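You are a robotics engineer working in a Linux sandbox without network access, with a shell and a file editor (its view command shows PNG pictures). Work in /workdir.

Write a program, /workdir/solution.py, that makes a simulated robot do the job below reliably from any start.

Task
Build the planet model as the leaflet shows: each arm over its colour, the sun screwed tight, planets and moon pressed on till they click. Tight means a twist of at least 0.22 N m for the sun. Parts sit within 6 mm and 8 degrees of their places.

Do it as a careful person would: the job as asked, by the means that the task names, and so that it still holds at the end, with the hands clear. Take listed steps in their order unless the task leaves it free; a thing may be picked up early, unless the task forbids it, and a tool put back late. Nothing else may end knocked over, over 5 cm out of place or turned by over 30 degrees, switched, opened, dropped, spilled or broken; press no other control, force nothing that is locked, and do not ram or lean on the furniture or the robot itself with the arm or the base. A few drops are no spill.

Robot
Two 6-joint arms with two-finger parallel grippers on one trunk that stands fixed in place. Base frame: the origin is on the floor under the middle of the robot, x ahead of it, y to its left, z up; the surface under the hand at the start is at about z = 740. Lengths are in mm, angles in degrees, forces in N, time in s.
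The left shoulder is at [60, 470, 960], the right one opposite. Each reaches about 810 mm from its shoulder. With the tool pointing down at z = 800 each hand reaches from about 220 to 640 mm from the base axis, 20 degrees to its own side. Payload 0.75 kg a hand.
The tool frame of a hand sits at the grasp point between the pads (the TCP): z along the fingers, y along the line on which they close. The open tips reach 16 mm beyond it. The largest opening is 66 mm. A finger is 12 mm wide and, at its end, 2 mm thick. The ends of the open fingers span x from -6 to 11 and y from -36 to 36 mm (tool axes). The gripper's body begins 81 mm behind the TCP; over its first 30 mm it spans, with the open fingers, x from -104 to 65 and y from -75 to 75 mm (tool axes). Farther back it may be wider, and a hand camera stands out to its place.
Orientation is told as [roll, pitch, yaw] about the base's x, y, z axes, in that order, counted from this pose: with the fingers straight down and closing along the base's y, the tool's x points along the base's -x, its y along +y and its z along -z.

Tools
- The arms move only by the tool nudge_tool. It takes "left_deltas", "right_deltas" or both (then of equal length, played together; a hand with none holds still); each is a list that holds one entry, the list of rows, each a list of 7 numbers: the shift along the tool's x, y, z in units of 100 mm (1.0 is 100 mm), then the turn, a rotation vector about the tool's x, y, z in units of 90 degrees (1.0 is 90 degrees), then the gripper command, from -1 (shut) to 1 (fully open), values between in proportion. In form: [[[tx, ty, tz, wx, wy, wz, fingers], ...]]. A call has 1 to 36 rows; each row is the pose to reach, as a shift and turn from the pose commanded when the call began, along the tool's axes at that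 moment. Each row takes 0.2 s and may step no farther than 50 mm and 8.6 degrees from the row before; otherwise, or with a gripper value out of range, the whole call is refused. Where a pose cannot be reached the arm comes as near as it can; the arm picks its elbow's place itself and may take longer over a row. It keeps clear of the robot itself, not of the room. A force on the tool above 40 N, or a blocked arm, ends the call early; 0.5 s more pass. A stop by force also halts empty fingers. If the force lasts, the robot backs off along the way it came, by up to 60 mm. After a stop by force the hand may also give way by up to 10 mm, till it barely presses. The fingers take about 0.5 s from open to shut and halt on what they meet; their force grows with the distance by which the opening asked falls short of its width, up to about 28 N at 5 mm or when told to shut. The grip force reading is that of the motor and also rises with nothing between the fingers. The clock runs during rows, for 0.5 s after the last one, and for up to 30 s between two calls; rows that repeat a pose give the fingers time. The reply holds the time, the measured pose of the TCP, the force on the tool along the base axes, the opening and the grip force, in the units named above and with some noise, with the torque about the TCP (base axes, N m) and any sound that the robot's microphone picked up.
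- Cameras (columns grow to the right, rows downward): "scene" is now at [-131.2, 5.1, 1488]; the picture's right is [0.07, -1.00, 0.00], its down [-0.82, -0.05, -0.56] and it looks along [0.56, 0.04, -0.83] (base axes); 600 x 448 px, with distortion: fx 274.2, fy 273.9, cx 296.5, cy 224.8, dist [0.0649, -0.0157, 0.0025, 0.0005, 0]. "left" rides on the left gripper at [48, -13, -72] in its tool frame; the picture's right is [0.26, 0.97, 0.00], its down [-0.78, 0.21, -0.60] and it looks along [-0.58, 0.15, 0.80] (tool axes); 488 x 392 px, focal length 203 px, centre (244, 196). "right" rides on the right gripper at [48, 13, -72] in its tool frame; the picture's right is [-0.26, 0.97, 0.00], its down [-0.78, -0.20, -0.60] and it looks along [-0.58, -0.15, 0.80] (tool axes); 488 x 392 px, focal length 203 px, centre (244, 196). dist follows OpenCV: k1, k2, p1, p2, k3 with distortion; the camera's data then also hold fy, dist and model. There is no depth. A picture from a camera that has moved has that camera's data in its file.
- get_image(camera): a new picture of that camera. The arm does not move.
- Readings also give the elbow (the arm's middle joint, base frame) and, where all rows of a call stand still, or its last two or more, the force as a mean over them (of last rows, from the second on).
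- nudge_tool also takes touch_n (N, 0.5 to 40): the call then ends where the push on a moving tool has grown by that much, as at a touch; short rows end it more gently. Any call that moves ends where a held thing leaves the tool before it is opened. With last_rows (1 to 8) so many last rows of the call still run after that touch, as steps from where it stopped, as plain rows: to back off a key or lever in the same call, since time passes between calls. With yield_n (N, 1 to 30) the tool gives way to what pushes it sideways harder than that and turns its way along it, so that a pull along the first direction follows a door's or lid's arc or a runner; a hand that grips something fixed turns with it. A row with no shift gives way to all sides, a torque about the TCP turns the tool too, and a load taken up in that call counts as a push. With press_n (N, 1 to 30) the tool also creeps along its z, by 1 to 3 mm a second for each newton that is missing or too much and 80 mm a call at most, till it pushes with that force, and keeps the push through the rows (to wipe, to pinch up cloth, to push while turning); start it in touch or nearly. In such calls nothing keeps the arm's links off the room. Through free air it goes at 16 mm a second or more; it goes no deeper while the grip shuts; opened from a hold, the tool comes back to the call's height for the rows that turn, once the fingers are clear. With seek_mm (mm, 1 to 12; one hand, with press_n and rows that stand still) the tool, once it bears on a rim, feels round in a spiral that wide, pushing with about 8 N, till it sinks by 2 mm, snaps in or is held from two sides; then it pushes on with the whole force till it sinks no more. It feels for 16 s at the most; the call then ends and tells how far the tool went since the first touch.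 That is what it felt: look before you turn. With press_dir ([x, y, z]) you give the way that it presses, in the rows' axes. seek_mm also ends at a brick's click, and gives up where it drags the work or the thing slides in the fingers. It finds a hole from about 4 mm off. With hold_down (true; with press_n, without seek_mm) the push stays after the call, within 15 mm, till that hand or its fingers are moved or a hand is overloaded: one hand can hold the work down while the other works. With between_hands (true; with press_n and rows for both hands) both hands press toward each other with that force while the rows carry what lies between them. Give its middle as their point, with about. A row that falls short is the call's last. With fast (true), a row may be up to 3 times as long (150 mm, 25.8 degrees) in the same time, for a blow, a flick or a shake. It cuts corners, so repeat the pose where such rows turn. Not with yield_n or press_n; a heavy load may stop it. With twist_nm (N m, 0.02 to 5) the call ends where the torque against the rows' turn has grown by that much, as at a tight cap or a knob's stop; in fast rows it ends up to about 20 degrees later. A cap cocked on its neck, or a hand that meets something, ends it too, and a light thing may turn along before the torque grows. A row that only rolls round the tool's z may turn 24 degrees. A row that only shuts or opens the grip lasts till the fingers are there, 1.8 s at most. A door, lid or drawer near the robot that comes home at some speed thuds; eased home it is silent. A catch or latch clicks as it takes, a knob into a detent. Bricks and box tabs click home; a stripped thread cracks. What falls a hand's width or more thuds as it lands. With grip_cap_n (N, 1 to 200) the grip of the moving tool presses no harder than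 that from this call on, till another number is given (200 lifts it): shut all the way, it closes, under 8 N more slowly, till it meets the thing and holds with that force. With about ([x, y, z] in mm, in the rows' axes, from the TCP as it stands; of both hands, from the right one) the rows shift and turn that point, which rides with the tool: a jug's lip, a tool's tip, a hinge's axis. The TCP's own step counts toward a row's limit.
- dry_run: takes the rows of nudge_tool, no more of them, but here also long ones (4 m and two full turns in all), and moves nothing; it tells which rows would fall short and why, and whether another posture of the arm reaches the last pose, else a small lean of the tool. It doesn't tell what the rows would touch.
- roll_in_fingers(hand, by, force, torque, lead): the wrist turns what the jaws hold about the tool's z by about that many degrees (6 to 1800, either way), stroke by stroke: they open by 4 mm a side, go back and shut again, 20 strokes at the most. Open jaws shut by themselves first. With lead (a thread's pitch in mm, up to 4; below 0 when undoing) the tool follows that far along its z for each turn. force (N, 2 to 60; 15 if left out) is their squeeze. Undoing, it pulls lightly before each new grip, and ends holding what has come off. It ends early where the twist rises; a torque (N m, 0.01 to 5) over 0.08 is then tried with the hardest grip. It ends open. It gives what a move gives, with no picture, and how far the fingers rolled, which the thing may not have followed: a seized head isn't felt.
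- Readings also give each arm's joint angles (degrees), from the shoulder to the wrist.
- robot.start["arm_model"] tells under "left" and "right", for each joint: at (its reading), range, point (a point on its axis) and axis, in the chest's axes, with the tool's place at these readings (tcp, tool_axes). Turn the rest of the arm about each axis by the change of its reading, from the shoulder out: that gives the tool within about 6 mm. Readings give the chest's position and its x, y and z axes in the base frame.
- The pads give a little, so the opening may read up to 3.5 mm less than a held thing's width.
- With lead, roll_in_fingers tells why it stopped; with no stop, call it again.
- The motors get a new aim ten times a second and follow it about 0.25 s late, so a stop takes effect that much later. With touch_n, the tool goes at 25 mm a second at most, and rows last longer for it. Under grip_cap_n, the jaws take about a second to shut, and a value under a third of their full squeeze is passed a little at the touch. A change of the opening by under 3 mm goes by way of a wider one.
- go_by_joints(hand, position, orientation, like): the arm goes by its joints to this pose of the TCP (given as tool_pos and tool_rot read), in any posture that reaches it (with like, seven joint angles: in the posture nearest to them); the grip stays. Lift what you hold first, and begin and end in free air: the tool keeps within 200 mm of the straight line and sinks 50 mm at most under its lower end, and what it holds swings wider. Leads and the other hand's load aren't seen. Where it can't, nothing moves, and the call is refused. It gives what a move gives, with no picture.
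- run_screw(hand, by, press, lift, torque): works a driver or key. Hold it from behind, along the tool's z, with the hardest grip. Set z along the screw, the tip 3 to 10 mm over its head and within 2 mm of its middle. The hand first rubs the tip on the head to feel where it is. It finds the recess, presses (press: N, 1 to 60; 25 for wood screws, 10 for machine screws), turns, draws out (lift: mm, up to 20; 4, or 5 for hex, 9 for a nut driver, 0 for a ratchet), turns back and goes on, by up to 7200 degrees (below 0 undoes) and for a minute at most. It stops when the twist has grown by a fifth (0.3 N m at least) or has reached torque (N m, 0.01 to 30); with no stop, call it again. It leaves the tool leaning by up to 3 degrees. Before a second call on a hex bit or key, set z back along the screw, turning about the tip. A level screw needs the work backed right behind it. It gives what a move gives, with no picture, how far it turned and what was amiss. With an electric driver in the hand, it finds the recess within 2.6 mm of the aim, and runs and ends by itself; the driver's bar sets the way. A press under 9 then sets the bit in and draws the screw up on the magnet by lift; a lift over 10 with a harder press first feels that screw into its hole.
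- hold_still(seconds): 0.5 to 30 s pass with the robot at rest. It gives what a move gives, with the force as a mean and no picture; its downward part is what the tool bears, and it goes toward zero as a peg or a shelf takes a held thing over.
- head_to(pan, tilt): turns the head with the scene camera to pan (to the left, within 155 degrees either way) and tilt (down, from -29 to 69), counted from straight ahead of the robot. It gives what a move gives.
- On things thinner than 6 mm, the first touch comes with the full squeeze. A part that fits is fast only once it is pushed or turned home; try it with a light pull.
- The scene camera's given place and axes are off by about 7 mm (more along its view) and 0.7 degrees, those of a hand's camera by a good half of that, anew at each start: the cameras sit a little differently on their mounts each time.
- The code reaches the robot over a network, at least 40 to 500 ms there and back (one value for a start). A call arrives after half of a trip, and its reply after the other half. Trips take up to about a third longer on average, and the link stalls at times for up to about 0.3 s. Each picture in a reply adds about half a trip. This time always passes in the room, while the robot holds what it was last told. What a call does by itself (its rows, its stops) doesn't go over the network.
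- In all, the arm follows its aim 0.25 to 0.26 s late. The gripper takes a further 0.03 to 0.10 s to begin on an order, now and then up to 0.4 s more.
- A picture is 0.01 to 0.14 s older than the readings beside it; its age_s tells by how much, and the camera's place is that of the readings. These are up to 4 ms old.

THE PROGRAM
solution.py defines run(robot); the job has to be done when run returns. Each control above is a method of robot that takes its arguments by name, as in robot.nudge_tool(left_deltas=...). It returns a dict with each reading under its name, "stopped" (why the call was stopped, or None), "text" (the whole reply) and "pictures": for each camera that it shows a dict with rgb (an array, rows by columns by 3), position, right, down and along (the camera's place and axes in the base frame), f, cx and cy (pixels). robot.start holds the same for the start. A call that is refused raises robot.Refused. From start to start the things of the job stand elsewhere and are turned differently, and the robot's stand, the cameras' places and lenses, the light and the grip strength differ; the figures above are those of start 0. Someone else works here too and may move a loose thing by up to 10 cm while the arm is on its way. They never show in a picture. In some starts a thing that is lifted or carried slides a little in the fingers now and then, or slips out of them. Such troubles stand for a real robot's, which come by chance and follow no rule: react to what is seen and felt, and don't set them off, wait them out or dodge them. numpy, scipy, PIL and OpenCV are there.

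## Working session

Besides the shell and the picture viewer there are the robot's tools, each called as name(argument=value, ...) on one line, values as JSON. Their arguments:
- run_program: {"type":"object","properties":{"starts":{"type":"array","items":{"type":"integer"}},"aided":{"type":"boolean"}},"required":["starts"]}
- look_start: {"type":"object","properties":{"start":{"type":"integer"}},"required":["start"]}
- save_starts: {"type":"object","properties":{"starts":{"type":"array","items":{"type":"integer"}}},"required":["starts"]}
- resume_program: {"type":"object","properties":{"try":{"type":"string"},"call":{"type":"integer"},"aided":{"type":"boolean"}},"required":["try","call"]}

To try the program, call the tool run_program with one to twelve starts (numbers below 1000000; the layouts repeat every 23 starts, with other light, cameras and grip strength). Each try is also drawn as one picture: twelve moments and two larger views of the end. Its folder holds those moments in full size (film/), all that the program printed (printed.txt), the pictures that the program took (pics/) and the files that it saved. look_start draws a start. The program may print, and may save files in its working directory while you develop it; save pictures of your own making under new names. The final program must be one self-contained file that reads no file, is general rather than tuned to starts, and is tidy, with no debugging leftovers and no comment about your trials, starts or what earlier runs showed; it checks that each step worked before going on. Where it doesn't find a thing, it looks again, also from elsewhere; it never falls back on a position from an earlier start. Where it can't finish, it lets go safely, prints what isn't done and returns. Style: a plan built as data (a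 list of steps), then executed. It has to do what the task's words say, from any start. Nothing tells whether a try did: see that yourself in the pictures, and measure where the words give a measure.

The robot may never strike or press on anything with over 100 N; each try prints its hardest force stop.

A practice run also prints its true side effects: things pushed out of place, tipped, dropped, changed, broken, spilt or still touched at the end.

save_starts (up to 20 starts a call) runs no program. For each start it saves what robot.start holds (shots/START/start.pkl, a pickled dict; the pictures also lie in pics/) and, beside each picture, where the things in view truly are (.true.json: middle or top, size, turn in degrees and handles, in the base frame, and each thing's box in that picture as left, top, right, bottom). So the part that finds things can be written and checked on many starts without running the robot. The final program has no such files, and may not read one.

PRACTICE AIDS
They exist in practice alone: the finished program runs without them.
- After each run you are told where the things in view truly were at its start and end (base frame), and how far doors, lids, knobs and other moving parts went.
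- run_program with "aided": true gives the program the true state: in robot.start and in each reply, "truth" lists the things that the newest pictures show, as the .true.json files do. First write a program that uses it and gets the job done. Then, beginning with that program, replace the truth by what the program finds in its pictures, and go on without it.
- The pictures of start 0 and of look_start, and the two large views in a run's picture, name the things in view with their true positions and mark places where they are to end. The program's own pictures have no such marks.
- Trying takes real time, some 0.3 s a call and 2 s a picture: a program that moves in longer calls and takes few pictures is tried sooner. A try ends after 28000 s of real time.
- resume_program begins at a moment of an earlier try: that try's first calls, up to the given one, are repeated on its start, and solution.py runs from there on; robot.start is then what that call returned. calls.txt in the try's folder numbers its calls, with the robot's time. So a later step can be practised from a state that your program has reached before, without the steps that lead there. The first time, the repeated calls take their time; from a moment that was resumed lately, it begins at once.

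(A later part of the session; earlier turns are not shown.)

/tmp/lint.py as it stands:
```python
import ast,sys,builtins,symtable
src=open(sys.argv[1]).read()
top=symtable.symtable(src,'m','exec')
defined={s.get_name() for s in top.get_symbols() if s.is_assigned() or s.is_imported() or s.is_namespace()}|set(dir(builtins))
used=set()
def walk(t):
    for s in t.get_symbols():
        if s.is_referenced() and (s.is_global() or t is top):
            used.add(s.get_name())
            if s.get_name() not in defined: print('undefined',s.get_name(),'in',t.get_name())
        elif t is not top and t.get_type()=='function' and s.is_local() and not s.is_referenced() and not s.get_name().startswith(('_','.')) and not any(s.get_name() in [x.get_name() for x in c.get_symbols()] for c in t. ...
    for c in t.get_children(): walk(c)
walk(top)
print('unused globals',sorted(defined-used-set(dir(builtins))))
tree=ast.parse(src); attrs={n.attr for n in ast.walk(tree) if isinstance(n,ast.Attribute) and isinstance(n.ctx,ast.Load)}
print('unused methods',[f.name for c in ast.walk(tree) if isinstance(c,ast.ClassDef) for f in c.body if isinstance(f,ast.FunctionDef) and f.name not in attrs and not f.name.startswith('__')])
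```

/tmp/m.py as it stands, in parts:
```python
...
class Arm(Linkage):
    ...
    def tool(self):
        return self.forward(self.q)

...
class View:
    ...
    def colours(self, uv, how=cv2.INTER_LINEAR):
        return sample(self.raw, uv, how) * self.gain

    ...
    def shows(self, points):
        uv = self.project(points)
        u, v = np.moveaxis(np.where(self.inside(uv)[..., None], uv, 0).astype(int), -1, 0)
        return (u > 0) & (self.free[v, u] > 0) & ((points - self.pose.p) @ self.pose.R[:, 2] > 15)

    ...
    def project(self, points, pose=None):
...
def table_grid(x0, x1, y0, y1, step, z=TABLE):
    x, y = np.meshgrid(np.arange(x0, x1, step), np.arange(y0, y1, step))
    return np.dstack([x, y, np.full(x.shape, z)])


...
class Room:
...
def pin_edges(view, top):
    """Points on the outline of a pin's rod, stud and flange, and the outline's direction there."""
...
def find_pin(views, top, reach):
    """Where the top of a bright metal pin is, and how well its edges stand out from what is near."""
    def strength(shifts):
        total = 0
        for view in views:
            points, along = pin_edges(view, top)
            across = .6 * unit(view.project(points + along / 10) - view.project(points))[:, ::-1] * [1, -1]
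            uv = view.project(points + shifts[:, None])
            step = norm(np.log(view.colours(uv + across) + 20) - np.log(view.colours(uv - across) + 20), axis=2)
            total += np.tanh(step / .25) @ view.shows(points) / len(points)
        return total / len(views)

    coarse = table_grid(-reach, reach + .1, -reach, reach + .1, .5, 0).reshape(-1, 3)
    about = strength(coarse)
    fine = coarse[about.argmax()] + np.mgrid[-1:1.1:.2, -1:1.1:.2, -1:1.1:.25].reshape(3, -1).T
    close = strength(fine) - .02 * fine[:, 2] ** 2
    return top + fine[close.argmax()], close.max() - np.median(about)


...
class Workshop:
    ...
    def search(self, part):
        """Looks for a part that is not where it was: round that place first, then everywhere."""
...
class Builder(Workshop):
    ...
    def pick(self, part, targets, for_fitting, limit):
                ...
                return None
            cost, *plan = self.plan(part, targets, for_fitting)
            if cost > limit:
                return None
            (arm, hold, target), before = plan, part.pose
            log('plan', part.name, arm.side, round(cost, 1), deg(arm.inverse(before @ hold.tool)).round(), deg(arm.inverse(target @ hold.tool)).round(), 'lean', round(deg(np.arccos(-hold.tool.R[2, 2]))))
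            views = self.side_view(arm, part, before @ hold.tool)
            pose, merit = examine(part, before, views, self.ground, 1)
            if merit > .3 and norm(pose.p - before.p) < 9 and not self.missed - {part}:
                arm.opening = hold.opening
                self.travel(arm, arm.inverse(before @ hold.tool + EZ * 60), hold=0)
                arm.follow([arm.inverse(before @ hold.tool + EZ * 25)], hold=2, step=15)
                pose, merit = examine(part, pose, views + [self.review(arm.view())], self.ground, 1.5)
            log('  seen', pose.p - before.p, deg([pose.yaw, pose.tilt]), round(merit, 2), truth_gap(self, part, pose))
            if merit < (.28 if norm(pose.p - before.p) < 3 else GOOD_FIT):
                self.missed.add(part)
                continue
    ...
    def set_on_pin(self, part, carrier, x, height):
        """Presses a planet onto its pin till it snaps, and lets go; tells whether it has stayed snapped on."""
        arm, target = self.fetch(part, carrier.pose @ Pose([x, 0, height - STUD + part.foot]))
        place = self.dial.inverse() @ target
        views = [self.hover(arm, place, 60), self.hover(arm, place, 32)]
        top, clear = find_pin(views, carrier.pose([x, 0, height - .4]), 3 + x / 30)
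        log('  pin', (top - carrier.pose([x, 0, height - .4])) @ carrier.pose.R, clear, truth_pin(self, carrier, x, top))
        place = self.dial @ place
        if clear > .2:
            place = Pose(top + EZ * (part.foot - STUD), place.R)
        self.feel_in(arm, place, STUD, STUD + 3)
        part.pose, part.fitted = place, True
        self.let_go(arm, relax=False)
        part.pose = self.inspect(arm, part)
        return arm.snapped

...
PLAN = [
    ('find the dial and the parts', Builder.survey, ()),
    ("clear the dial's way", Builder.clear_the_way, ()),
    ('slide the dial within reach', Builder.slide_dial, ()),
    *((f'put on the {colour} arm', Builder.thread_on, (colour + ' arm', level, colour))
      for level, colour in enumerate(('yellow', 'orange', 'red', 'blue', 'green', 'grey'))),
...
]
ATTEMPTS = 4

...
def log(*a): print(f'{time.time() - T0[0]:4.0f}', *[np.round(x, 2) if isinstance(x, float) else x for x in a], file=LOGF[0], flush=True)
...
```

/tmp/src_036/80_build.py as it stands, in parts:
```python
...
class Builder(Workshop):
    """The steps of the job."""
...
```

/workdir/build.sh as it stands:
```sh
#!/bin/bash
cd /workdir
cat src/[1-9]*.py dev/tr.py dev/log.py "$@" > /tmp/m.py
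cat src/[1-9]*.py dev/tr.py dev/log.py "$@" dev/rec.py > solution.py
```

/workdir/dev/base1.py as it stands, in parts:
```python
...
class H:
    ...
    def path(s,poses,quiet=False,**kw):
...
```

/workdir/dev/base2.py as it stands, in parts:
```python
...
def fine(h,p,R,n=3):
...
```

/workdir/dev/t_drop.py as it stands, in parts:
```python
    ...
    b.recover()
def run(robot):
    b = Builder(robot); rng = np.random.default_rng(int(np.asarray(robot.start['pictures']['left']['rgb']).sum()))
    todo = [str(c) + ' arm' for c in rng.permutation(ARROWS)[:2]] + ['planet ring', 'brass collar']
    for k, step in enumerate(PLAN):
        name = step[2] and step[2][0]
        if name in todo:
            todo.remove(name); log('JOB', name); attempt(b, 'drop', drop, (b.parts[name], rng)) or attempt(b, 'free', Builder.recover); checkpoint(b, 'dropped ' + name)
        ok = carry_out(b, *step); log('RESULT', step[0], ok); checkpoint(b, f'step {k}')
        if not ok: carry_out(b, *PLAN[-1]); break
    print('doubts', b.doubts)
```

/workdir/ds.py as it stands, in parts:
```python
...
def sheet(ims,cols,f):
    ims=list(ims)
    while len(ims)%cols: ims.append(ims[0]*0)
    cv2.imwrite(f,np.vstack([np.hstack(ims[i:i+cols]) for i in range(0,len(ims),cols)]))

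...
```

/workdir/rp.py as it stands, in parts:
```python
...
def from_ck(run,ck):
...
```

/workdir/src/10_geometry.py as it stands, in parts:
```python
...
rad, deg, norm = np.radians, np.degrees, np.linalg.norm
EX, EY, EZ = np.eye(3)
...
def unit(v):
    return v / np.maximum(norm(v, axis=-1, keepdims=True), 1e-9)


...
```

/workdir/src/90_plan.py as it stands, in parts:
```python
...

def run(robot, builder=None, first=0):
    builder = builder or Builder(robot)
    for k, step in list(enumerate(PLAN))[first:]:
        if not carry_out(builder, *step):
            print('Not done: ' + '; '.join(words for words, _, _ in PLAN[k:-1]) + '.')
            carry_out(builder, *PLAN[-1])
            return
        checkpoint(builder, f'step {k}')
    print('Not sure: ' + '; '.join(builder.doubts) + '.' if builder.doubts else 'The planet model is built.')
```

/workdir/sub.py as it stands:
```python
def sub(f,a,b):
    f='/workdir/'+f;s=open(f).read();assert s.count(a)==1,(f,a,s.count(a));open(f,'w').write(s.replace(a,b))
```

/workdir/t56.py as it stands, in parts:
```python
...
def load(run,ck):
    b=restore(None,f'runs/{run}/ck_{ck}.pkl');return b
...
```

```bash
cd /workdir; cat rp.py; cat ds.py | head -40; cat t38.py; grep -n "CHECK\| pin " runs/036_start205/log.txt | tail -22;  grep -n "CHECK\| pin " runs/036_start208/log.txt | tail -22
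```

```text
# replays a run through the current code, collecting what keep() is given
from ds import *
import io,contextlib
def replay_run(run,stop=None,quiet=True):
    kept=[];m.keep=lambda *a:kept.append(a)
    R=Replay(run,stop)
    class W:
        start=R.start;Refused=R.Refused
        def __getattr__(s,n):
            def call(**kw):
                r=getattr(R,n)(**kw);m.TRUTH.update({t['name']:t for t in r.get('truth') or []});return r
            return call
    with contextlib.redirect_stdout(io.StringIO()) if quiet else contextlib.nullcontext():
        try: m.run(W())
        except (End,Trouble) as e: print('ended',repr(e),R.n)
    return kept
def drawn(v,part,poses,scale=1):
    im=v.raw[...,::-1].copy();im=cv2.resize(im,None,fx=scale,fy=scale,interpolation=cv2.INTER_CUBIC)
    for pose,c in zip(poses,((255,255,0),(255,0,255))):
        o=outline(v,part,pose)
        for u in v.project(pose(o[0])) if len(o[0]) else []: cv2.circle(im,tuple((((u+.5)*scale-.5)*8).astype(int).tolist()),7,c,-1,cv2.LINE_AA,3)
    return im
def from_ck(run,ck):
    "builder restored at a checkpoint, and the later calls' views"
    b=restore(None,glob.glob(f'/workdir/runs/{run}*/ck_{ck}.pkl')[0]);L=load(run);V={};arms={a.side:a for a in b.arms};T={}
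    for i,(n,kw,r) in enumerate(L):
        if isinstance(r,str): continue
        T={**T,**things(r)}
        if n!='get_image':
            for a in b.arms: a.reply=r
        elif kw['camera']!='scene' and i>ck:
            a=arms[kw['camera']];pic=r['pictures'][a.side];V[i]=View(pic,a);V[i].T=T
    return b,V,L
# cached calibrated datasets
import sys,time,pickle,os;sys.path[:0]=['/tmp','dev'];import m;from m import *;from replay import *
np.set_printoptions(precision=2,suppress=True,linewidth=200)
RUNS=['012_start3','012_start10','012_start18','014_start24','014_start29','014_start34','014_start42']
def data(run):
    L=load(run)
    class Rb: start=L[0][2]
    arms={s:Arm(Rb,s) for s in('left','right')};T={};V=[]
    for n,kw,r in L[1:]:
        if isinstance(r,str): continue
        for k,t in things(r).items(): T.setdefault(k,t)
        if n=='nudge_tool':
            for a in arms.values(): a.reply=r
        for c,pic in r['pictures'].items():
            if c=='scene': scene=View(pic)
            else: a=arms[c];V.append(View(pic,a))
    t=T['star dial'];dial=Pose([*t['centre'][:2],760.5],rot_z(rad(t['yaw'])));f=f'/workdir/v/cal_{run}.pkl'
    if not os.path.exists(f):
        S=[]
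        for v in V[:34]:
            d,sc=spot_dial(v,dial.p,70,dial.yaw+rad([-12,-8,-4,0,4,8,12]));d,k=fit_dial(v,d,False)
            if k>100:S.append((v,v.pose.inverse()@d,0))
        (d,),g=calibrate(list(arms.values()),S,[dial])
        pickle.dump(([(a.offset,a.mount.p,a.mount.R,a.base.p,a.base.R) for a in arms.values()],d.p,d.R),open(f,'wb'))
    A,p,R=pickle.load(open(f,'rb'));d=Pose(p,R)
    for a,(o,mp,mR,bp,bR) in zip(arms.values(),A): a.offset=o;a.mount=Pose(mp,mR);a.base=Pose(bp,bR)
    for v in V:v.locate()
    return scene,V,d,T,arms,d.p-dial.p
def crop(v,centre,size_mm,out=240,draw=()):
    "view re-aimed at a point, with world z up"
    z=unit(centre-v.pose.p);x=unit(np.cross(z,EZ));y=np.cross(z,x)
    g=(np.mgrid[:out,:out][::-1].transpose(1,2,0)/out-.5)*size_mm
    im=v.colours(v.project(centre+g[...,:1]*x+g[...,1:]*y),cv2.INTER_CUBIC).clip(0,255).astype('u1')[...,::-1].copy()
    D=norm(centre-v.pose.p)
    for pts in draw:
        r=pts-v.pose.p;uv=(np.c_[r@x,r@y]/(r@z)[:,None]*D/size_mm+.5)*out
        cv2.polylines(im,[(cv2.convexHull(uv.astype('f4'))*16).astype('i4')],True,(255,255,0),1,cv2.LINE_AA,4)
    return im
def sheet(ims,cols,f):
    ims=list(ims)
from rp import *
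import sys
L=load(sys.argv[1]);ims=[]
for i in map(int,sys.argv[2:]):
    for c,p in L[i][2]['pictures'].items():
        im=cv2.resize(p['rgb'][...,::-1],(732,588),interpolation=cv2.INTER_CUBIC);cv2.putText(im,f'{i} {c}',(4,16),0,.6,(255,255,255),2);ims.append(im)
sheet(ims,2,'v/a.png')
347:1496   pin [ 0.3 -1.1  0.2] 0.25 
363:1540 CHECKPOINT step 12 call 587
374:1568   pin [-0.1 -0.9  0.2] 0.32 
384:1596 CHECKPOINT step 13 call 613
396:1624   pin [-1.  -0.1  0. ] 0.29 
417:1673 CHECKPOINT step 14 call 651
428:1705   pin [0.5 1.3 0. ] 0.57 
440:1731 CHECKPOINT step 15 call 680
451:1760   pin [1.3 7.  0. ] 0.34 
568:2029   pin [0.2 0.1 0. ] 0.31 
585:2066 CHECKPOINT step 16 call 838
602:2109   pin [0.4 0.7 0. ] 0.58 
615:2141 CHECKPOINT step 17 call 873
641:2221 CHECKPOINT step 18 call 904
644:2226 CHECKPOINT step 19 call 907
647:2230 CHECKPOINT step 20 call 910
649:2231 CHECKPOINT step 21 call 911
651:2232 CHECKPOINT step 22 call 912
653:2232 CHECKPOINT step 23 call 913
655:2233 CHECKPOINT step 24 call 914
657:2234 CHECKPOINT step 25 call 915
658:2239 CHECKPOINT step 26 call 916
361:1500   pin [-0.3 -1.5 -0.2] 0.3 
373:1531 CHECKPOINT step 12 call 614
386:1567   pin [-0.4 -0.7  0. ] 0.36 
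398:1597 CHECKPOINT step 13 call 644
409:1628   pin [-4.7 -3.8 -0.2] 0.28 
483:1823   pin [-1.4 -0.2  0.2] 0.37 
494:1848 CHECKPOINT step 14 call 753
505:1872   pin [-0.4 -0.3  0. ] 0.49 
518:1904 CHECKPOINT step 15 call 782
545:1974   pin [-0.5  0.5  0. ] 0.49 
570:2032 CHECKPOINT step 16 call 848
582:2061   pin [ 0.8 -0.5 -0.2] 0.59 
594:2086 CHECKPOINT step 17 call 877
621:2149 CHECKPOINT step 18 call 909
624:2152 CHECKPOINT step 19 call 912
626:2152 CHECKPOINT step 20 call 913
629:2155 CHECKPOINT step 21 call 916
631:2156 CHECKPOINT step 22 call 917
633:2156 CHECKPOINT step 23 call 918
635:2157 CHECKPOINT step 24 call 919
637:2157 CHECKPOINT step 25 call 920
638:2160 CHECKPOINT step 26 call 921
```

```bash
cd /workdir; sed -n 441,454p runs/036_start205/log.txt | cut -c1-150; cat > t61.py <<'EOF'
from rp import *
import re
def pinsets(run):
    "for each first pin search after a checkpoint: builder, two views, name"
    txt=open(f'runs/{run}/log.txt').read().split('\n');ck=None;out=[];name=None
    for l in txt:
        mm=re.search(r'CHECKPOINT step (\d+) call (\d+)',l)
        if mm: ck=int(mm[2]);step=int(mm[1])+1;first=True
        if '  pin [' in l and first: out.append((ck,step));first=False
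    return out
def load_set(run,ck,step):
    b,V,L=from_ck(run,ck);name,col,*k=m.PLAN[step][2];c=b.parts[col+' arm'];x,h=c.pins[k[0] if k else 0];top=c.pose([x,0,h-.4])
    vs=[i for i in sorted(V) if norm((V[i].tool.p-top)[:2])<25 and V[i].width<45][:2]
    return b,[V[i] for i in vs],top,x,c,name,vs
if __name__=='__main__':
  ims=[]
  for run,ck,step in (('036_start205',680,16),('036_start208',644,14)):
    b,views,top,x,c,name,vs=load_set(run,ck,step);t,cl=find_pin(views,top,3+x/30);print(vs,(t-top)@c.pose.R,cl)
    for v in views:
        im=cv2.resize(v.raw[...,::-1],None,fx=4,fy=4,interpolation=cv2.INTER_CUBIC)
        for p,col in ((top,(255,255,0)),(t,(255,0,255))):
            pts,_=pin_edges(v,p)
            for u,s in zip(v.project(pts),v.shows(pts)): cv2.circle(im,tuple(((u+.5)*4).astype(int).tolist()),1,col if s else (0,0,0),-1)
        u=(v.project(top-EZ*12)*4).astype(int);ims.append(cv2.getRectSubPix(im,(500,500),(float(u[0]),float(u[1]))))
  sheet(ims,2,'v/a.png')
EOF
python3 t61.py
```

```text
1732 plan orange planet right 0.8 [ 0. 49. 69. -6. 57. 48.] [ 63.  13. 105.   2.  55. -11.] lean 8
1740   seen [0.1 0.1 0.3] [0. 0.] 0.72 
1741    dip [1.8 2.3 0.1]
1743    dip [-0.6  0.4 -0.5]
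1745   grip 38.2 [ 3.1 -0.4  8.7] [ 3.2 -0.4  7.9] [-0.5 -0.2  5.7]
1749   held [-1.  -0.1  1.8] [ 0.  -0.2 -0. ] 0.67 
1756   held [ 0.1 -0.1  0. ] [ 0.  0. -0.] 0.58 
1757   dial 11 [ -4.2 -17.4  -0. ] -11.85
1760   held [-0.1 -0.  -0.1] [-0.  0.  0.] 0.55 
1760   dial 13 [ 24.2 -24.1  -0. ] -15.38
1760   pin [1.3 7.  0. ] 0.34 
1763    dip [ 2.2 -1.6  2. ]
1765    dip [-0.1  1.4  0. ]
1768    dip [-0.1 -1.7 -0.1]
[693, 695] [1.32 6.99 0.  ] 0.34316104650497437
[657, 659] [-5.3  -3.5  -0.25] 0.28314617156982425
```

View /workdir/v/a.png

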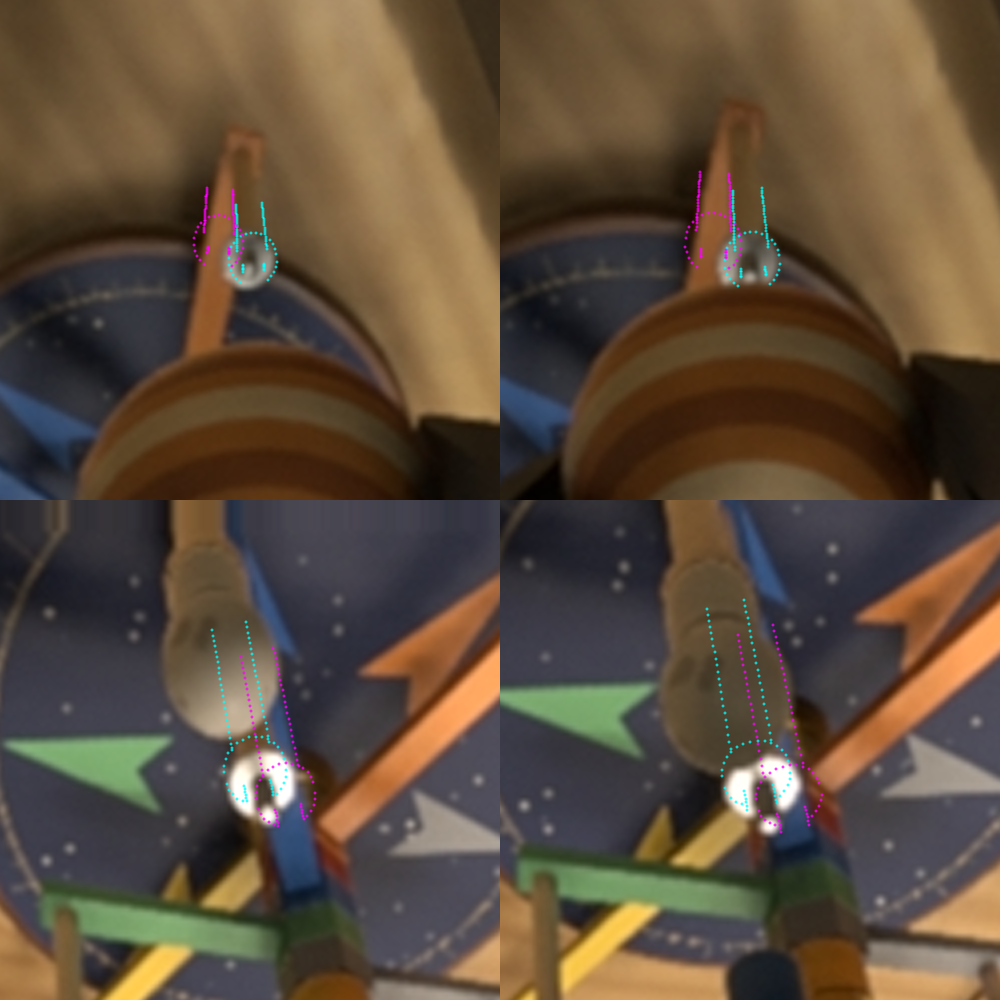

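```bash
cd /workdir; cat > t62.py <<'EOF'
from t61 import *
import glob,os
D=[]
for f in sorted(glob.glob('runs/03[1-9]_*/log.txt')):
    run=f.split('/')[1];S=pinsets(run)
    if not S or not os.path.exists(f'runs/{run}/rec00.pkl'): continue
    try: L=load(run)
    except Exception as e: print(run,e);continue
    import rp;rp.load=lambda r,L=L:L
    for ck,step in S:
        if not 11<=step<=17: continue
        try: b,views,top,x,c,name,vs=load_set(run,ck,step)
        except Exception as e: print(run,ck,repr(e));continue
        if len(views)<2: continue
        reach=3+x/30;G=table_grid(-reach,reach+.1,-reach,reach+.1,.5,0).reshape(-1,3);E=[]
        for view in views:
            points,along=pin_edges(view,top);across=.6*unit(view.project(points+along/10)-view.project(points))[:,::-1]*[1,-1]
            uv=view.project(points+G[:,None]);a,c2=np.log(view.colours(uv+across)+20),np.log(view.colours(uv-across)+20)
            E.append((np.tanh(norm(a-c2,axis=2)/.25)*view.shows(points)).astype('f2'))
        D.append((run,name,G@c.pose.R,np.mean(E,0)))
    import rp;rp.load=load
pickle.dump(D,open('/tmp/pins.pkl','wb'));print(len(D))
EOF
time python3 t62.py
```

```text
105
real	0m20.231s
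user	0m18.329s
sys	0m1.291s
```

```bash
cd /workdir; cat > t63.py <<'EOF'
import pickle,numpy as np
np.set_printoptions(precision=2,suppress=True,linewidth=200)
D=pickle.load(open('/tmp/pins.pkl','rb'));n=D[0][3].shape[1];print(n)
rod=np.r_[0:22,28:50];stud=np.r_[22:28,50:56];fl=np.arange(56,n)
for wf,pr in ((1,0),(2,0),(3,0),(1,.015),(2,.015),(3,.015),(2,.01)):
    w=np.ones(n);w[fl]=wf;w/=w.sum();out=[];M=[]
    for run,name,G,E in D:
        s=E.astype('f4')@w;d=np.linalg.norm(G-[-.3,-.4,0],axis=1);s2=s-pr*np.maximum(d-1.5,0);k=s2.argmax();far=np.linalg.norm(G-G[k],axis=1)>2.5
        M.append(s2[k]-s2[far].max())
        if d[k]>2.8: out.append((run[-3:],name[:4],G[k][:2].round(1).tolist(),round(float(M[-1]),2)))
    print(wf,pr,np.percentile(M,[0,2,5,10,50]),out)
EOF
python3 t63.py
```

```text
81
1 0 [0.01 0.03 0.06 0.08 0.13] [('118', 'oran', [2.5, -0.6], 0.08), ('131', 'gree', [-4.0, -2.2], 0.21), ('131', 'grey', [4.4, -2.0], 0.04), ('131', 'yell', [-0.1, 3.1], 0.08), ('202', 'oran', [0.9, 2.4], 0.13), ('203', 'yell', [-1.5, 2.8], 0.19), ('205', 'oran', [0.9, 7.1], 0.03), ('208', 'blue', [-5.1, -3.6], 0.03)]
2 0 [0.   0.09 0.1  0.11 0.2 ] [('118', 'oran', [2.5, -0.6], 0.11), ('131', 'gree', [-3.5, -1.7], 0.18), ('131', 'grey', [4.4, -2.0], 0.1), ('131', 'yell', [-0.1, 3.1], 0.1), ('202', 'oran', [0.9, 2.4], 0.15), ('203', 'yell', [-1.3, 3.5], 0.24), ('205', 'oran', [0.9, 7.1], 0.0), ('208', 'blue', [-5.1, -3.6], 0.01)]
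3 0 [0.03 0.09 0.11 0.13 0.23] [('118', 'oran', [2.5, -0.6], 0.13), ('131', 'gree', [-3.5, -1.7], 0.23), ('131', 'grey', [4.4, -2.0], 0.14), ('131', 'yell', [-0.1, 3.1], 0.11), ('202', 'oran', [0.9, 2.4], 0.17), ('203', 'yell', [-1.3, 3.5], 0.3)]
1 0.015 [0.02 0.04 0.09 0.11 0.16] [('118', 'oran', [2.5, -0.6], 0.06), ('131', 'gree', [-3.5, -1.7], 0.14), ('131', 'grey', [4.4, -2.0], 0.04), ('131', 'yell', [-0.1, 3.1], 0.1), ('202', 'oran', [0.9, 2.4], 0.16), ('203', 'yell', [-1.5, 2.8], 0.18), ('208', 'blue', [-3.3, -3.5], 0.04)]
2 0.015 [0.02 0.09 0.13 0.15 0.22] [('118', 'oran', [2.5, -0.6], 0.09), ('131', 'gree', [-3.5, -1.7], 0.22), ('131', 'grey', [4.4, -2.0], 0.1), ('131', 'yell', [-0.1, 3.1], 0.12), ('202', 'oran', [0.9, 2.4], 0.16), ('203', 'yell', [-1.5, 2.8], 0.26)]
3 0.015 [0.06 0.13 0.14 0.16 0.26] [('118', 'oran', [2.5, -0.6], 0.11), ('131', 'gree', [-3.5, -1.7], 0.27), ('131', 'grey', [3.9, -1.9], 0.14), ('131', 'yell', [0.1, 2.6], 0.13), ('203', 'yell', [-1.3, 3.5], 0.27)]
2 0.01 [0.01 0.1  0.12 0.13 0.22] [('118', 'oran', [2.5, -0.6], 0.1), ('131', 'gree', [-3.5, -1.7], 0.21), ('131', 'grey', [4.4, -2.0], 0.1), ('131', 'yell', [-0.1, 3.1], 0.11), ('202', 'oran', [0.9, 2.4], 0.17), ('203', 'yell', [-1.5, 2.8], 0.26)]
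```

```bash
cd /workdir; cat > /tmp/p.py <<'EOF'
from sub import sub
sub('src/55_sight.py',"""    def strength(shifts):
""","""    def strength(shifts, flange):
""")
sub('src/55_sight.py',"""            total += np.tanh(step / .25) @ view.shows(points) / len(points)
""","""            weights = np.where(along[:, 2], 1, flange)
            total += np.tanh(step / .25) @ (view.shows(points) * weights) / weights.sum()
""")
sub('src/55_sight.py',"""    about = strength(coarse)
""","""    about = strength(coarse, 3) - .015 * norm(coarse, axis=1)
""")
sub('src/55_sight.py',"""    close = strength(fine) - .02 * fine[:, 2] ** 2
    return top + fine[close.argmax()], close.max() - np.median(about)
""","""    close = strength(fine, 1) - .02 * fine[:, 2] ** 2
    return top + fine[close.argmax()], about.max() - np.median(about)
""")
sub('src/80_build.py',"if clear > .2:","if clear > .25:")
sub('src/80_build.py',"if merit > .3 and norm(pose.p - before.p) < 9 and not self.missed - {part}:","if merit > .3 and norm((pose.p - before.p) * [1, 1, .5]) < 9 and not self.missed - {part}:")
sub('src/90_plan.py',"ATTEMPTS = 4","ATTEMPTS = 5")
EOF
cp /tmp/m.py /tmp/m_old.py; python3 /tmp/p.py; ./build.sh
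cat > t64.py <<'EOF'
from t61 import *
import glob,os,m_old
rows=[]
for f in sorted(glob.glob('runs/03[1-9]_*/log.txt')):
    run=f.split('/')[1];S=pinsets(run)
    if not S or not os.path.exists(f'runs/{run}/rec00.pkl'): continue
    L=load(run);import rp;rp.load=lambda r,L=L:L
    for ck,step in S:
        if not 11<=step<=17: continue
        b,views,top,x,c,name,vs=load_set(run,ck,step)
        if len(views)<2: continue
        a,ca=m_old.find_pin(views,top,3+x/30);n,cn=find_pin(views,top,3+x/30);rows.append((norm(a-n),cn))
        if norm(a-n)>.5 or cn<.35: print(run,name,(a-top)@c.pose.R,(n-top)@c.pose.R,round(ca,2),round(cn,2))
    rp.load=load
print(np.percentile(rows,[0,5,50,90,95],axis=0))
EOF
python3 t64.py
```

```text
035_start118 grey planet [ 1.3 -0.7  0. ] [ 0.9 -0.5 -0.2] 0.38 0.45
035_start131 grey planet [ 4.2 -1.9  0.2] [ 4.6 -1.8  0.2] 0.18 0.24
035_start131 yellow planet [ 0.5  2.9 -0.2] [0.2 2.9 0. ] 0.19 0.25
036_start200 grey planet [-0.1 -0.1  0. ] [-0.1 -0.1  0. ] 0.2 0.35
036_start202 green planet [ 2.  -1.6  0.2] [ 2.  -1.4  0. ] 0.22 0.31
036_start202 grey planet [-0.6 -1.8  0. ] [-0.6 -1.8  0. ] 0.27 0.31
036_start203 yellow planet [-1.3  3.2 -0.2] [-1.3  3.   0.2] 0.6 0.66
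036_start204 green planet [-0.7 -0.9 -0.2] [-0.8 -1.   0.2] 0.53 0.6
036_start205 grey planet [ 0.8 -1.1  0. ] [ 0.9 -1.1  0. ] 0.24 0.3
036_start205 yellow planet [0.5 1.3 0. ] [ 0.8  1.4 -0.5] 0.57 0.66
036_start205 orange planet [1.3 7.  0. ] [-0.1  0.8  0. ] 0.34 0.39
036_start208 blue planet [-5.3 -3.5 -0.2] [-2.7 -0.4  0. ] 0.28 0.34
[[0.  0.2]
 [0.  0.3]
 [0.  0.5]
 [0.3 0.7]
 [0.5 0.7]]
```

```bash
cd /workdir; python3 -c "
from sub import sub
sub('src/80_build.py','if clear > .25:','if clear > .2:')"
cat > final.py <<'EOF'
# builds the final program: the sources without the development hooks
import ast,glob,re,sys
s=''.join(open(f).read() for f in sorted(glob.glob('/workdir/src/[1-9]*.py')))
lines=s.split('\n');drop=set()
for node in ast.walk(ast.parse(s)):
    if isinstance(node,ast.Expr) and isinstance(node.value,ast.Call) and getattr(node.value.func,'id','') in('log','keep','checkpoint'):
        drop|=set(range(node.lineno-1,node.end_lineno))
s='\n'.join(l for i,l in enumerate(lines) if i not in drop)
for a,b in (("def run(robot, builder=None, first=0):\n    builder = builder or Builder(robot)\n    for k, step in list(enumerate(PLAN))[first:]:","def run(robot):\n    builder = Builder(robot)\n    for k, step in enumerate(PLAN):"),):
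    assert s.count(a)==1;s=s.replace(a,b)
ast.parse(s);assert not re.search(r'truth|\blog\(',s.replace('np.log(',''))
open(sys.argv[1],'w').write(s.rstrip()+'\n')
EOF
python3 final.py /tmp/final.py; wc /tmp/final.py; python3 dev/lint.py /tmp/final.py; awk 'length>120' /tmp/final.py; ./build.sh; cp -r src /tmp/src_037
```

```text
  2171  13313 104610 /tmp/final.py
unused local low in dip
unused local push in sink
unused local y in box
unused local z in box
unused local radius in prism
unused local low in prism
unused local high in prism
unused local x in prism
unused local kin in likeness
unused local normals in refit
unused local here in refit
unused local points in best_views
unused local evidence in best_matches
unused local yaw in footprint
unused local tilts in ball_turns
unused local height in holds
unused local hold in holds
unused local part in best_target
unused local swings in vantages
unused local rolls in vantages
unused local room in vantages
unused local toward in vantages
unused local turns in vantages
unused local views in identify
unused local area in identify
unused local known in identify
unused local grid in trim_clutter
unused local self in reach_down
unused local self in check_hold
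unused local self in let_go
unused local away in slanting
unused local lean in slanting
unused local onward in set_aside
unused local self in in_the_way
unused local room in slide_dial
unused local arm in lambda
unused globals ['_', 'run']
unused methods []
            return min(plan_transfer(self.arms, room, replace(part, pose=pose), lambda _: [(0, home)], True, False)[0], 12)
            for arm, flat, lean, height in product(self.arms, rad(np.arange(30, 360, 60)), rad(np.arange(0, 66, 7.5)), (35, 55)):
```

run_program(starts=[209,210,211,212,213,214,215,217])

```text
start 209: the program ran to its end; ended at 1703 s after 880 calls; force stops 0; side effects: none; picture: runs/037_start209/film.png
truly, at the start (base frame, mm): star dial middle [567.0, 46.0, 802.0], turned -88.0 degrees; yellow arm middle [513.0, 370.0, 799.0], turned 0.0 degrees; orange arm middle [314.0, -14.0, 785.0], turned -68.0 degrees; red arm middle [501.0, 233.0, 791.0], turned -36.0 degrees; blue arm middle [352.0, 307.0, 780.0], turned -130.0 degrees; green arm middle [466.0, 410.0, 778.0], turned 0.0 degrees; grey arm middle [611.0, 290.0, 774.0], turned -121.0 degrees; planet ring middle [517.0, -266.0, 757.0], turned -91.0 degrees; brass collar middle [416.0, 474.0, 747.0], turned 147.0 degrees; yellow planet middle [320.0, -222.0, 761.0], turned 102.0 degrees; orange planet middle [403.0, -340.0, 770.0], turned 99.0 degrees; red planet middle [609.0, -100.0, 752.0], turned -154.0 degrees; blue planet middle [617.0, -224.0, 760.0], turned 2.0 degrees; white moon middle [444.0, -96.0, 750.0], turned -16.0 degrees; green planet middle [436.0, -58.0, 754.0], turned 89.0 degrees; grey planet middle [517.0, -83.0, 751.0], turned 109.0 degrees
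truly, at the end (base frame, mm): star dial middle [320.0, 16.0, 802.0], turned -89.0 degrees; yellow arm middle [388.0, -21.0, 821.0], turned -29.0 degrees; orange arm middle [265.0, 46.0, 825.0], turned 151.0 degrees; red arm middle [363.0, 42.0, 837.0], turned 31.0 degrees; blue arm middle [274.0, -11.0, 844.0], turned -150.0 degrees; green arm middle [320.0, -15.0, 848.0], turned -90.0 degrees; grey arm middle [321.0, 38.0, 855.0], turned 90.0 degrees; planet ring middle [460.0, -61.0, 894.0], turned -107.0 degrees; brass collar middle [321.0, 16.0, 847.0], turned 115.0 degrees; yellow planet middle [461.0, -61.0, 888.0], turned -179.0 degrees; orange planet middle [206.0, 78.0, 888.0], turned -171.0 degrees; red planet middle [411.0, 71.0, 888.0], turned -139.0 degrees; blue planet middle [247.0, -26.0, 888.0], turned 2.0 degrees; white moon middle [224.0, -40.0, 888.0], turned -2.0 degrees; green planet middle [320.0, -50.0, 888.0], turned 73.0 degrees; grey planet middle [321.0, 66.0, 887.0], turned 95.0 degrees
The planet model is built.

start 210: the program ran to its end; ended at 1660 s after 980 calls; force stops 0; side effects: none; picture: runs/037_start210/film.png
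truly, at the start (base frame, mm): star dial middle [450.0, 23.0, 802.0], turned 69.0 degrees; yellow arm middle [513.0, 370.0, 799.0], turned 0.0 degrees; orange arm middle [323.0, 332.0, 785.0], turned -56.0 degrees; red arm middle [486.0, 330.0, 791.0], turned 0.0 degrees; blue arm middle [531.0, 198.0, 786.0], turned -174.0 degrees; green arm middle [376.0, 517.0, 772.0], turned 83.0 degrees; grey arm middle [694.0, 310.0, 768.0], turned 52.0 degrees; planet ring middle [520.0, -250.0, 757.0], turned -90.0 degrees; brass collar middle [678.0, 193.0, 747.0], turned 102.0 degrees; yellow planet middle [340.0, -218.0, 761.0], turned -80.0 degrees; orange planet middle [642.0, 5.0, 758.0], turned -61.0 degrees; red planet middle [612.0, -186.0, 758.0], turned -111.0 degrees; blue planet middle [607.0, -234.0, 760.0], turned 74.0 degrees; white moon middle [581.0, -292.0, 756.0], turned -137.0 degrees; green planet middle [458.0, -232.0, 760.0], turned -93.0 degrees; sun middle [475.0, -390.0, 773.0], turned 149.0 degrees
truly, at the end (base frame, mm): star dial middle [335.0, -6.0, 802.0], turned 71.0 degrees; yellow arm middle [284.0, 53.0, 821.0], turned 131.0 degrees; orange arm middle [376.0, -53.0, 825.0], turned -49.0 degrees; red arm middle [286.0, -15.0, 837.0], turned -169.0 degrees; blue arm middle [387.0, 5.0, 844.0], turned 11.0 degrees; green arm middle [345.0, 23.0, 848.0], turned 71.0 degrees; grey arm middle [327.0, -27.0, 855.0], turned -110.0 degrees; planet ring middle [230.0, 114.0, 894.0], turned -16.0 degrees; brass collar middle [335.0, -5.0, 847.0], turned 20.0 degrees; yellow planet middle [230.0, 115.0, 888.0], turned 21.0 degrees; orange planet middle [421.0, -103.0, 888.0], turned 112.0 degrees; red planet middle [231.0, -26.0, 888.0],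 turned -25.0 degrees; blue planet middle [418.0, 11.0, 888.0], turned 70.0 degrees; green planet middle [357.0, 56.0, 888.0], turned -114.0 degrees; grey planet middle [317.0, -53.0, 887.0], turned 81.0 degrees; sun middle [335.0, -6.0, 887.0], turned -33.0 degrees
While trying to find the dial and the parts: the dial has moved while it was looked at.
While trying to press on the orange planet: the orange planet has slid too far in the fingers.
The planet model is built.

start 211: the program ran to its end; ended at 1565 s after 768 calls; force stops 0; side effects: none; picture: runs/037_start211/film.png
truly, at the start (base frame, mm): star dial middle [508.0, 33.0, 802.0], turned -89.0 degrees; yellow arm middle [513.0, 370.0, 799.0], turned 0.0 degrees; orange arm middle [498.0, 250.0, 791.0], turned 0.0 degrees; red arm middle [486.0, 330.0, 791.0], turned 0.0 degrees; blue arm middle [488.0, 210.0, 786.0], turned 0.0 degrees; green arm middle [371.0, 425.0, 772.0], turned 100.0 degrees; grey arm middle [346.0, 179.0, 768.0], turned 107.0 degrees; planet ring middle [520.0, -250.0, 757.0], turned -90.0 degrees; brass collar middle [716.0, 449.0, 747.0], turned -175.0 degrees; yellow planet middle [345.0, -131.0, 761.0], turned 143.0 degrees; orange planet middle [342.0, -289.0, 764.0], turned 145.0 degrees; red planet middle [338.0, 91.0, 752.0], turned -62.0 degrees; blue planet middle [653.0, 110.0, 754.0], turned 62.0 degrees; white moon middle [477.0, -428.0, 750.0], turned -108.0 degrees; green planet middle [510.0, -98.0, 754.0], turned -152.0 degrees; grey planet middle [333.0, -217.0, 751.0], turned 129.0 degrees
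truly, at the end (base frame, mm): star dial middle [323.0, 8.0, 802.0], turned -88.0 degrees; yellow arm middle [391.0, -28.0, 821.0], turned -27.0 degrees; orange arm middle [267.0, 36.0, 825.0], turned 153.0 degrees; red arm middle [365.0, 35.0, 837.0], turned 33.0 degrees; blue arm middle [278.0, -20.0, 844.0], turned -148.0 degrees; green arm middle [324.0, -23.0, 848.0], turned -89.0 degrees; grey arm middle [323.0, 30.0, 855.0], turned 91.0 degrees; planet ring middle [465.0, -66.0, 894.0], turned -76.0 degrees; brass collar middle [323.0, 8.0, 847.0], turned 95.0 degrees; yellow planet middle [465.0, -65.0, 888.0], turned 115.0 degrees; orange planet middle [207.0, 67.0, 888.0], turned -168.0 degrees; red planet middle [411.0, 66.0, 888.0], turned -106.0 degrees; blue planet middle [251.0, -37.0, 888.0], turned -26.0 degrees; white moon middle [228.0, -51.0, 888.0], turned 14.0 degrees; green planet middle [325.0, -58.0, 888.0], turned 180.0 degrees; grey planet middle [322.0, 58.0, 887.0], turned 100.0 degrees
The planet model is built.

start 212: the program ran to its end; ended at 1633 s after 900 calls; force stops 0; side effects: none; picture: runs/037_start212/film.png
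truly, at the start (base frame, mm): star dial middle [526.0, 17.0, 802.0], turned -87.0 degrees; yellow arm middle [513.0, 370.0, 799.0], turned 0.0 degrees; orange arm middle [498.0, 250.0, 791.0], turned 0.0 degrees; red arm middle [393.0, 452.0, 785.0], turned -178.0 degrees; blue arm middle [488.0, 210.0, 786.0], turned 0.0 degrees; green arm middle [275.0, 289.0, 772.0], turned 90.0 degrees; grey arm middle [346.0, 297.0, 768.0], turned 66.0 degrees; planet ring middle [528.0, -244.0, 757.0], turned -88.0 degrees; brass collar middle [473.0, 307.0, 753.0], turned -167.0 degrees; yellow planet middle [633.0, -306.0, 767.0], turned 156.0 degrees; orange planet middle [478.0, -439.0, 764.0], turned -129.0 degrees; red planet middle [381.0, -4.0, 752.0], turned -94.0 degrees; blue planet middle [504.0, -331.0, 760.0], turned -94.0 degrees; white moon middle [641.0, -190.0, 756.0], turned -150.0 degrees; green planet middle [394.0, -80.0, 754.0], turned -1.0 degrees; grey planet middle [392.0, -300.0, 747.0], turned 65.0 degrees
truly, at the end (base frame, mm): star dial middle [340.0, -15.0, 802.0], turned -87.0 degrees; yellow arm middle [409.0, -49.0, 821.0], turned -26.0 degrees; orange arm middle [283.0, 13.0, 825.0], turned 154.0 degrees; red arm middle [382.0, 13.0, 837.0], turned 34.0 degrees; blue arm middle [295.0, -44.0, 844.0], turned -147.0 degrees; green arm middle [341.0, -45.0, 848.0], turned -87.0 degrees; grey arm middle [339.0, 8.0, 855.0], turned 92.0 degrees; planet ring middle [483.0, -85.0, 894.0], turned -105.0 degrees; brass collar middle [340.0, -15.0, 847.0], turned 147.0 degrees; yellow planet middle [483.0, -85.0, 888.0], turned 159.0 degrees; orange planet middle [223.0, 43.0, 888.0], turned -97.0 degrees; red planet middle [428.0, 44.0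, 888.0], turned -152.0 degrees; blue planet middle [269.0, -60.0, 888.0], turned -91.0 degrees; white moon middle [246.0, -75.0, 888.0], turned -88.0 degrees; green planet middle [343.0, -80.0, 888.0], turned -74.0 degrees; grey planet middle [338.0, 35.0, 887.0], turned 6.0 degrees
The planet model is built.

start 213: the program ran to its end; ended at 1467 s after 791 calls; force stops 0; side effects: none; picture: runs/037_start213/film.png
truly, at the start (base frame, mm): star dial middle [525.0, 30.0, 802.0], turned -90.0 degrees; yellow arm middle [516.0, 372.0, 799.0], turned 0.0 degrees; orange arm middle [518.0, 229.0, 791.0], turned 18.0 degrees; red arm middle [489.0, 332.0, 791.0], turned 0.0 degrees; blue arm middle [390.0, 147.0, 780.0], turned -85.0 degrees; green arm middle [469.0, 412.0, 778.0], turned 0.0 degrees; grey arm middle [250.0, 260.0, 768.0], turned 67.0 degrees; planet ring middle [520.0, -250.0, 757.0], turned -90.0 degrees; brass collar middle [705.0, 361.0, 747.0], turned 123.0 degrees; yellow planet middle [433.0, -403.0, 761.0], turned 23.0 degrees; orange planet middle [377.0, -123.0, 759.0], turned -128.0 degrees; red planet middle [330.0, -282.0, 752.0], turned -168.0 degrees; blue planet middle [346.0, -81.0, 754.0], turned -159.0 degrees; white moon middle [476.0, -186.0, 756.0], turned 98.0 degrees; green planet middle [460.0, -227.0, 760.0], turned -115.0 degrees; grey planet middle [594.0, -199.0, 757.0], turned 100.0 degrees
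truly, at the end (base frame, mm): star dial middle [322.0, 18.0, 802.0], turned -91.0 degrees; yellow arm middle [389.0, -21.0, 821.0], turned -30.0 degrees; orange arm middle [268.0, 50.0, 825.0], turned 150.0 degrees; red arm middle [366.0, 43.0, 837.0], turned 30.0 degrees; blue arm middle [275.0, -8.0, 844.0], turned -151.0 degrees; green arm middle [321.0, -12.0, 848.0], turned -91.0 degrees; grey arm middle [323.0, 41.0, 855.0], turned 88.0 degrees; planet ring middle [460.0, -62.0, 894.0], turned -31.0 degrees; brass collar middle [322.0, 19.0, 847.0], turned 135.0 degrees; yellow planet middle [460.0, -62.0, 888.0], turned -8.0 degrees; orange planet middle [209.0, 84.0, 888.0], turned -117.0 degrees; red planet middle [414.0, 71.0, 888.0], turned -49.0 degrees; blue planet middle [248.0, -23.0, 888.0], turned 107.0 degrees; white moon middle [225.0, -36.0, 888.0], turned -172.0 degrees; green planet middle [321.0, -48.0, 888.0], turned -95.0 degrees; grey planet middle [324.0, 68.0, 887.0], turned 114.0 degrees
The planet model is built.

start 214: the program ran to its end; ended at 1338 s after 798 calls; force stops 0; side effects: none; picture: runs/037_start214/film.png
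truly, at the start (base frame, mm): star dial middle [525.0, -70.0, 802.0], turned -90.0 degrees; yellow arm middle [513.0, 270.0, 799.0], turned 0.0 degrees; orange arm middle [498.0, 150.0, 791.0], turned 0.0 degrees; red arm middle [388.0, 385.0, 785.0], turned -121.0 degrees; blue arm middle [381.0, 78.0, 780.0], turned -20.0 degrees; green arm middle [231.0, 141.0, 772.0], turned -132.0 degrees; grey arm middle [458.0, 190.0, 774.0], turned 0.0 degrees; planet ring middle [520.0, -350.0, 757.0], turned -90.0 degrees; brass collar middle [583.0, 98.0, 753.0], turned -38.0 degrees; yellow planet middle [639.0, -203.0, 761.0], turned 180.0 degrees; orange planet middle [372.0, -53.0, 764.0], turned 76.0 degrees; red planet middle [485.0, -268.0, 758.0], turned -15.0 degrees; blue planet middle [327.0, -199.0, 754.0], turned -128.0 degrees; white moon middle [335.0, -469.0, 750.0], turned 76.0 degrees; green planet middle [459.0, -369.0, 760.0], turned -113.0 degrees; grey planet middle [622.0, -353.0, 757.0], turned 29.0 degrees
truly, at the end (base frame, mm): star dial middle [321.0, -20.0, 802.0], turned -90.0 degrees; yellow arm middle [389.0, -58.0, 821.0], turned -29.0 degrees; orange arm middle [267.0, 11.0, 825.0], turned 150.0 degrees; red arm middle [365.0, 5.0, 837.0], turned 31.0 degrees; blue arm middle [275.0, -46.0, 844.0], turned -151.0 degrees; green arm middle [321.0, -51.0, 848.0], turned -91.0 degrees; grey arm middle [322.0, 2.0, 855.0], turned 89.0 degrees; planet ring middle [460.0, -99.0, 894.0], turned -90.0 degrees; brass collar middle [322.0, -20.0, 847.0], turned -72.0 degrees; yellow planet middle [460.0, -99.0, 888.0], turned 178.0 degrees; orange planet middle [208.0, 44.0, 888.0], turned 59.0 degrees; red planet middle [412.0, 34.0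, 888.0], turned 59.0 degrees; blue planet middle [248.0, -61.0, 888.0], turned -145.0 degrees; white moon middle [224.0, -74.0, 888.0], turned 150.0 degrees; green planet middle [320.0, -86.0, 888.0], turned -39.0 degrees; grey planet middle [322.0, 29.0, 887.0], turned 28.0 degrees
The planet model is built.

start 215: the program ran to its end; ended at 1620 s after 795 calls; force stops 0; side effects: none; picture: runs/037_start215/film.png
truly, at the start (base frame, mm): star dial middle [547.0, -69.0, 802.0], turned -78.0 degrees; yellow arm middle [513.0, 270.0, 799.0], turned 0.0 degrees; orange arm middle [498.0, 150.0, 791.0], turned 0.0 degrees; red arm middle [486.0, 230.0, 791.0], turned 0.0 degrees; blue arm middle [359.0, 54.0, 780.0], turned 71.0 degrees; green arm middle [429.0, 382.0, 772.0], turned 165.0 degrees; grey arm middle [323.0, -74.0, 768.0], turned -133.0 degrees; planet ring middle [520.0, -350.0, 757.0], turned -90.0 degrees; brass collar middle [687.0, 149.0, 747.0], turned -113.0 degrees; yellow planet middle [382.0, -359.0, 761.0], turned -27.0 degrees; orange planet middle [513.0, -446.0, 770.0], turned 116.0 degrees; red planet middle [614.0, -276.0, 758.0], turned 172.0 degrees; blue planet middle [691.0, -187.0, 754.0], turned 93.0 degrees; green planet middle [311.0, -237.0, 754.0], turned -128.0 degrees; grey planet middle [371.0, -180.0, 751.0], turned 129.0 degrees; sun middle [601.0, -410.0, 779.0], turned 37.0 degrees
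truly, at the end (base frame, mm): star dial middle [329.0, -17.0, 802.0], turned -77.0 degrees; yellow arm middle [403.0, -40.0, 821.0], turned -17.0 degrees; orange arm middle [269.0, 1.0, 825.0], turned 163.0 degrees; red arm middle [365.0, 18.0, 837.0], turned 44.0 degrees; blue arm middle [289.0, -53.0, 844.0], turned -138.0 degrees; green arm middle [335.0, -47.0, 848.0], turned -78.0 degrees; grey arm middle [324.0, 5.0, 855.0], turned 101.0 degrees; planet ring middle [481.0, -64.0, 894.0], turned -106.0 degrees; brass collar middle [329.0, -17.0, 847.0], turned -88.0 degrees; yellow planet middle [481.0, -64.0, 888.0], turned 45.0 degrees; orange planet middle [204.0, 21.0, 888.0], turned 113.0 degrees; red planet middle [405.0, 56.0, 888.0], turned -130.0 degrees; blue planet middle [266.0, -74.0, 888.0], turned -76.0 degrees; white moon middle [246.0, -92.0, 888.0], turned -162.0 degrees; green planet middle [342.0, -82.0, 888.0], turned -101.0 degrees; grey planet middle [319.0, 32.0, 887.0], turned 156.0 degrees
The planet model is built.

start 217: the program ran to its end; ended at 1422 s after 797 calls; force stops 0; side effects: none; picture: runs/037_start217/film.png
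truly, at the start (base frame, mm): star dial middle [536.0, -50.0, 802.0], turned -83.0 degrees; yellow arm middle [513.0, 270.0, 799.0], turned 0.0 degrees; orange arm middle [362.0, -44.0, 785.0], turned -83.0 degrees; red arm middle [486.0, 230.0, 791.0], turned 0.0 degrees; blue arm middle [695.0, 297.0, 780.0], turned 57.0 degrees; green arm middle [447.0, 172.0, 778.0], turned -156.0 degrees; grey arm middle [379.0, 367.0, 768.0], turned 113.0 degrees; planet ring middle [520.0, -350.0, 757.0], turned -90.0 degrees; brass collar middle [614.0, 324.0, 753.0], turned -162.0 degrees; yellow planet middle [479.0, -552.0, 761.0], turned -113.0 degrees; orange planet middle [278.0, -465.0, 759.0], turned 102.0 degrees; red planet middle [445.0, -384.0, 758.0], turned -172.0 degrees; blue planet middle [675.0, -223.0, 754.0], turned -112.0 degrees; white moon middle [509.0, -203.0, 746.0], turned -163.0 degrees; green planet middle [287.0, -384.0, 754.0], turned 58.0 degrees; grey planet middle [568.0, -191.0, 751.0], turned 115.0 degrees
truly, at the end (base frame, mm): star dial middle [325.0, -23.0, 802.0], turned -85.0 degrees; yellow arm middle [395.0, -55.0, 821.0], turned -25.0 degrees; orange arm middle [268.0, 4.0, 825.0], turned 155.0 degrees; red arm middle [366.0, 6.0, 837.0], turned 35.0 degrees; blue arm middle [281.0, -53.0, 844.0], turned -146.0 degrees; green arm middle [327.0, -53.0, 848.0], turned -86.0 degrees; grey arm middle [324.0, 0.0, 855.0], turned 94.0 degrees; planet ring middle [470.0, -90.0, 894.0], turned -92.0 degrees; brass collar middle [325.0, -23.0, 847.0], turned 48.0 degrees; yellow planet middle [470.0, -89.0, 888.0], turned -93.0 degrees; orange planet middle [207.0, 32.0, 888.0], turned 81.0 degrees; red planet middle [411.0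, 39.0, 888.0], turned 162.0 degrees; blue planet middle [255.0, -70.0, 888.0], turned -109.0 degrees; white moon middle [233.0, -85.0, 888.0], turned 6.0 degrees; green planet middle [330.0, -88.0, 888.0], turned 47.0 degrees; grey planet middle [322.0, 27.0, 887.0], turned 179.0 degrees
The planet model is built.
```

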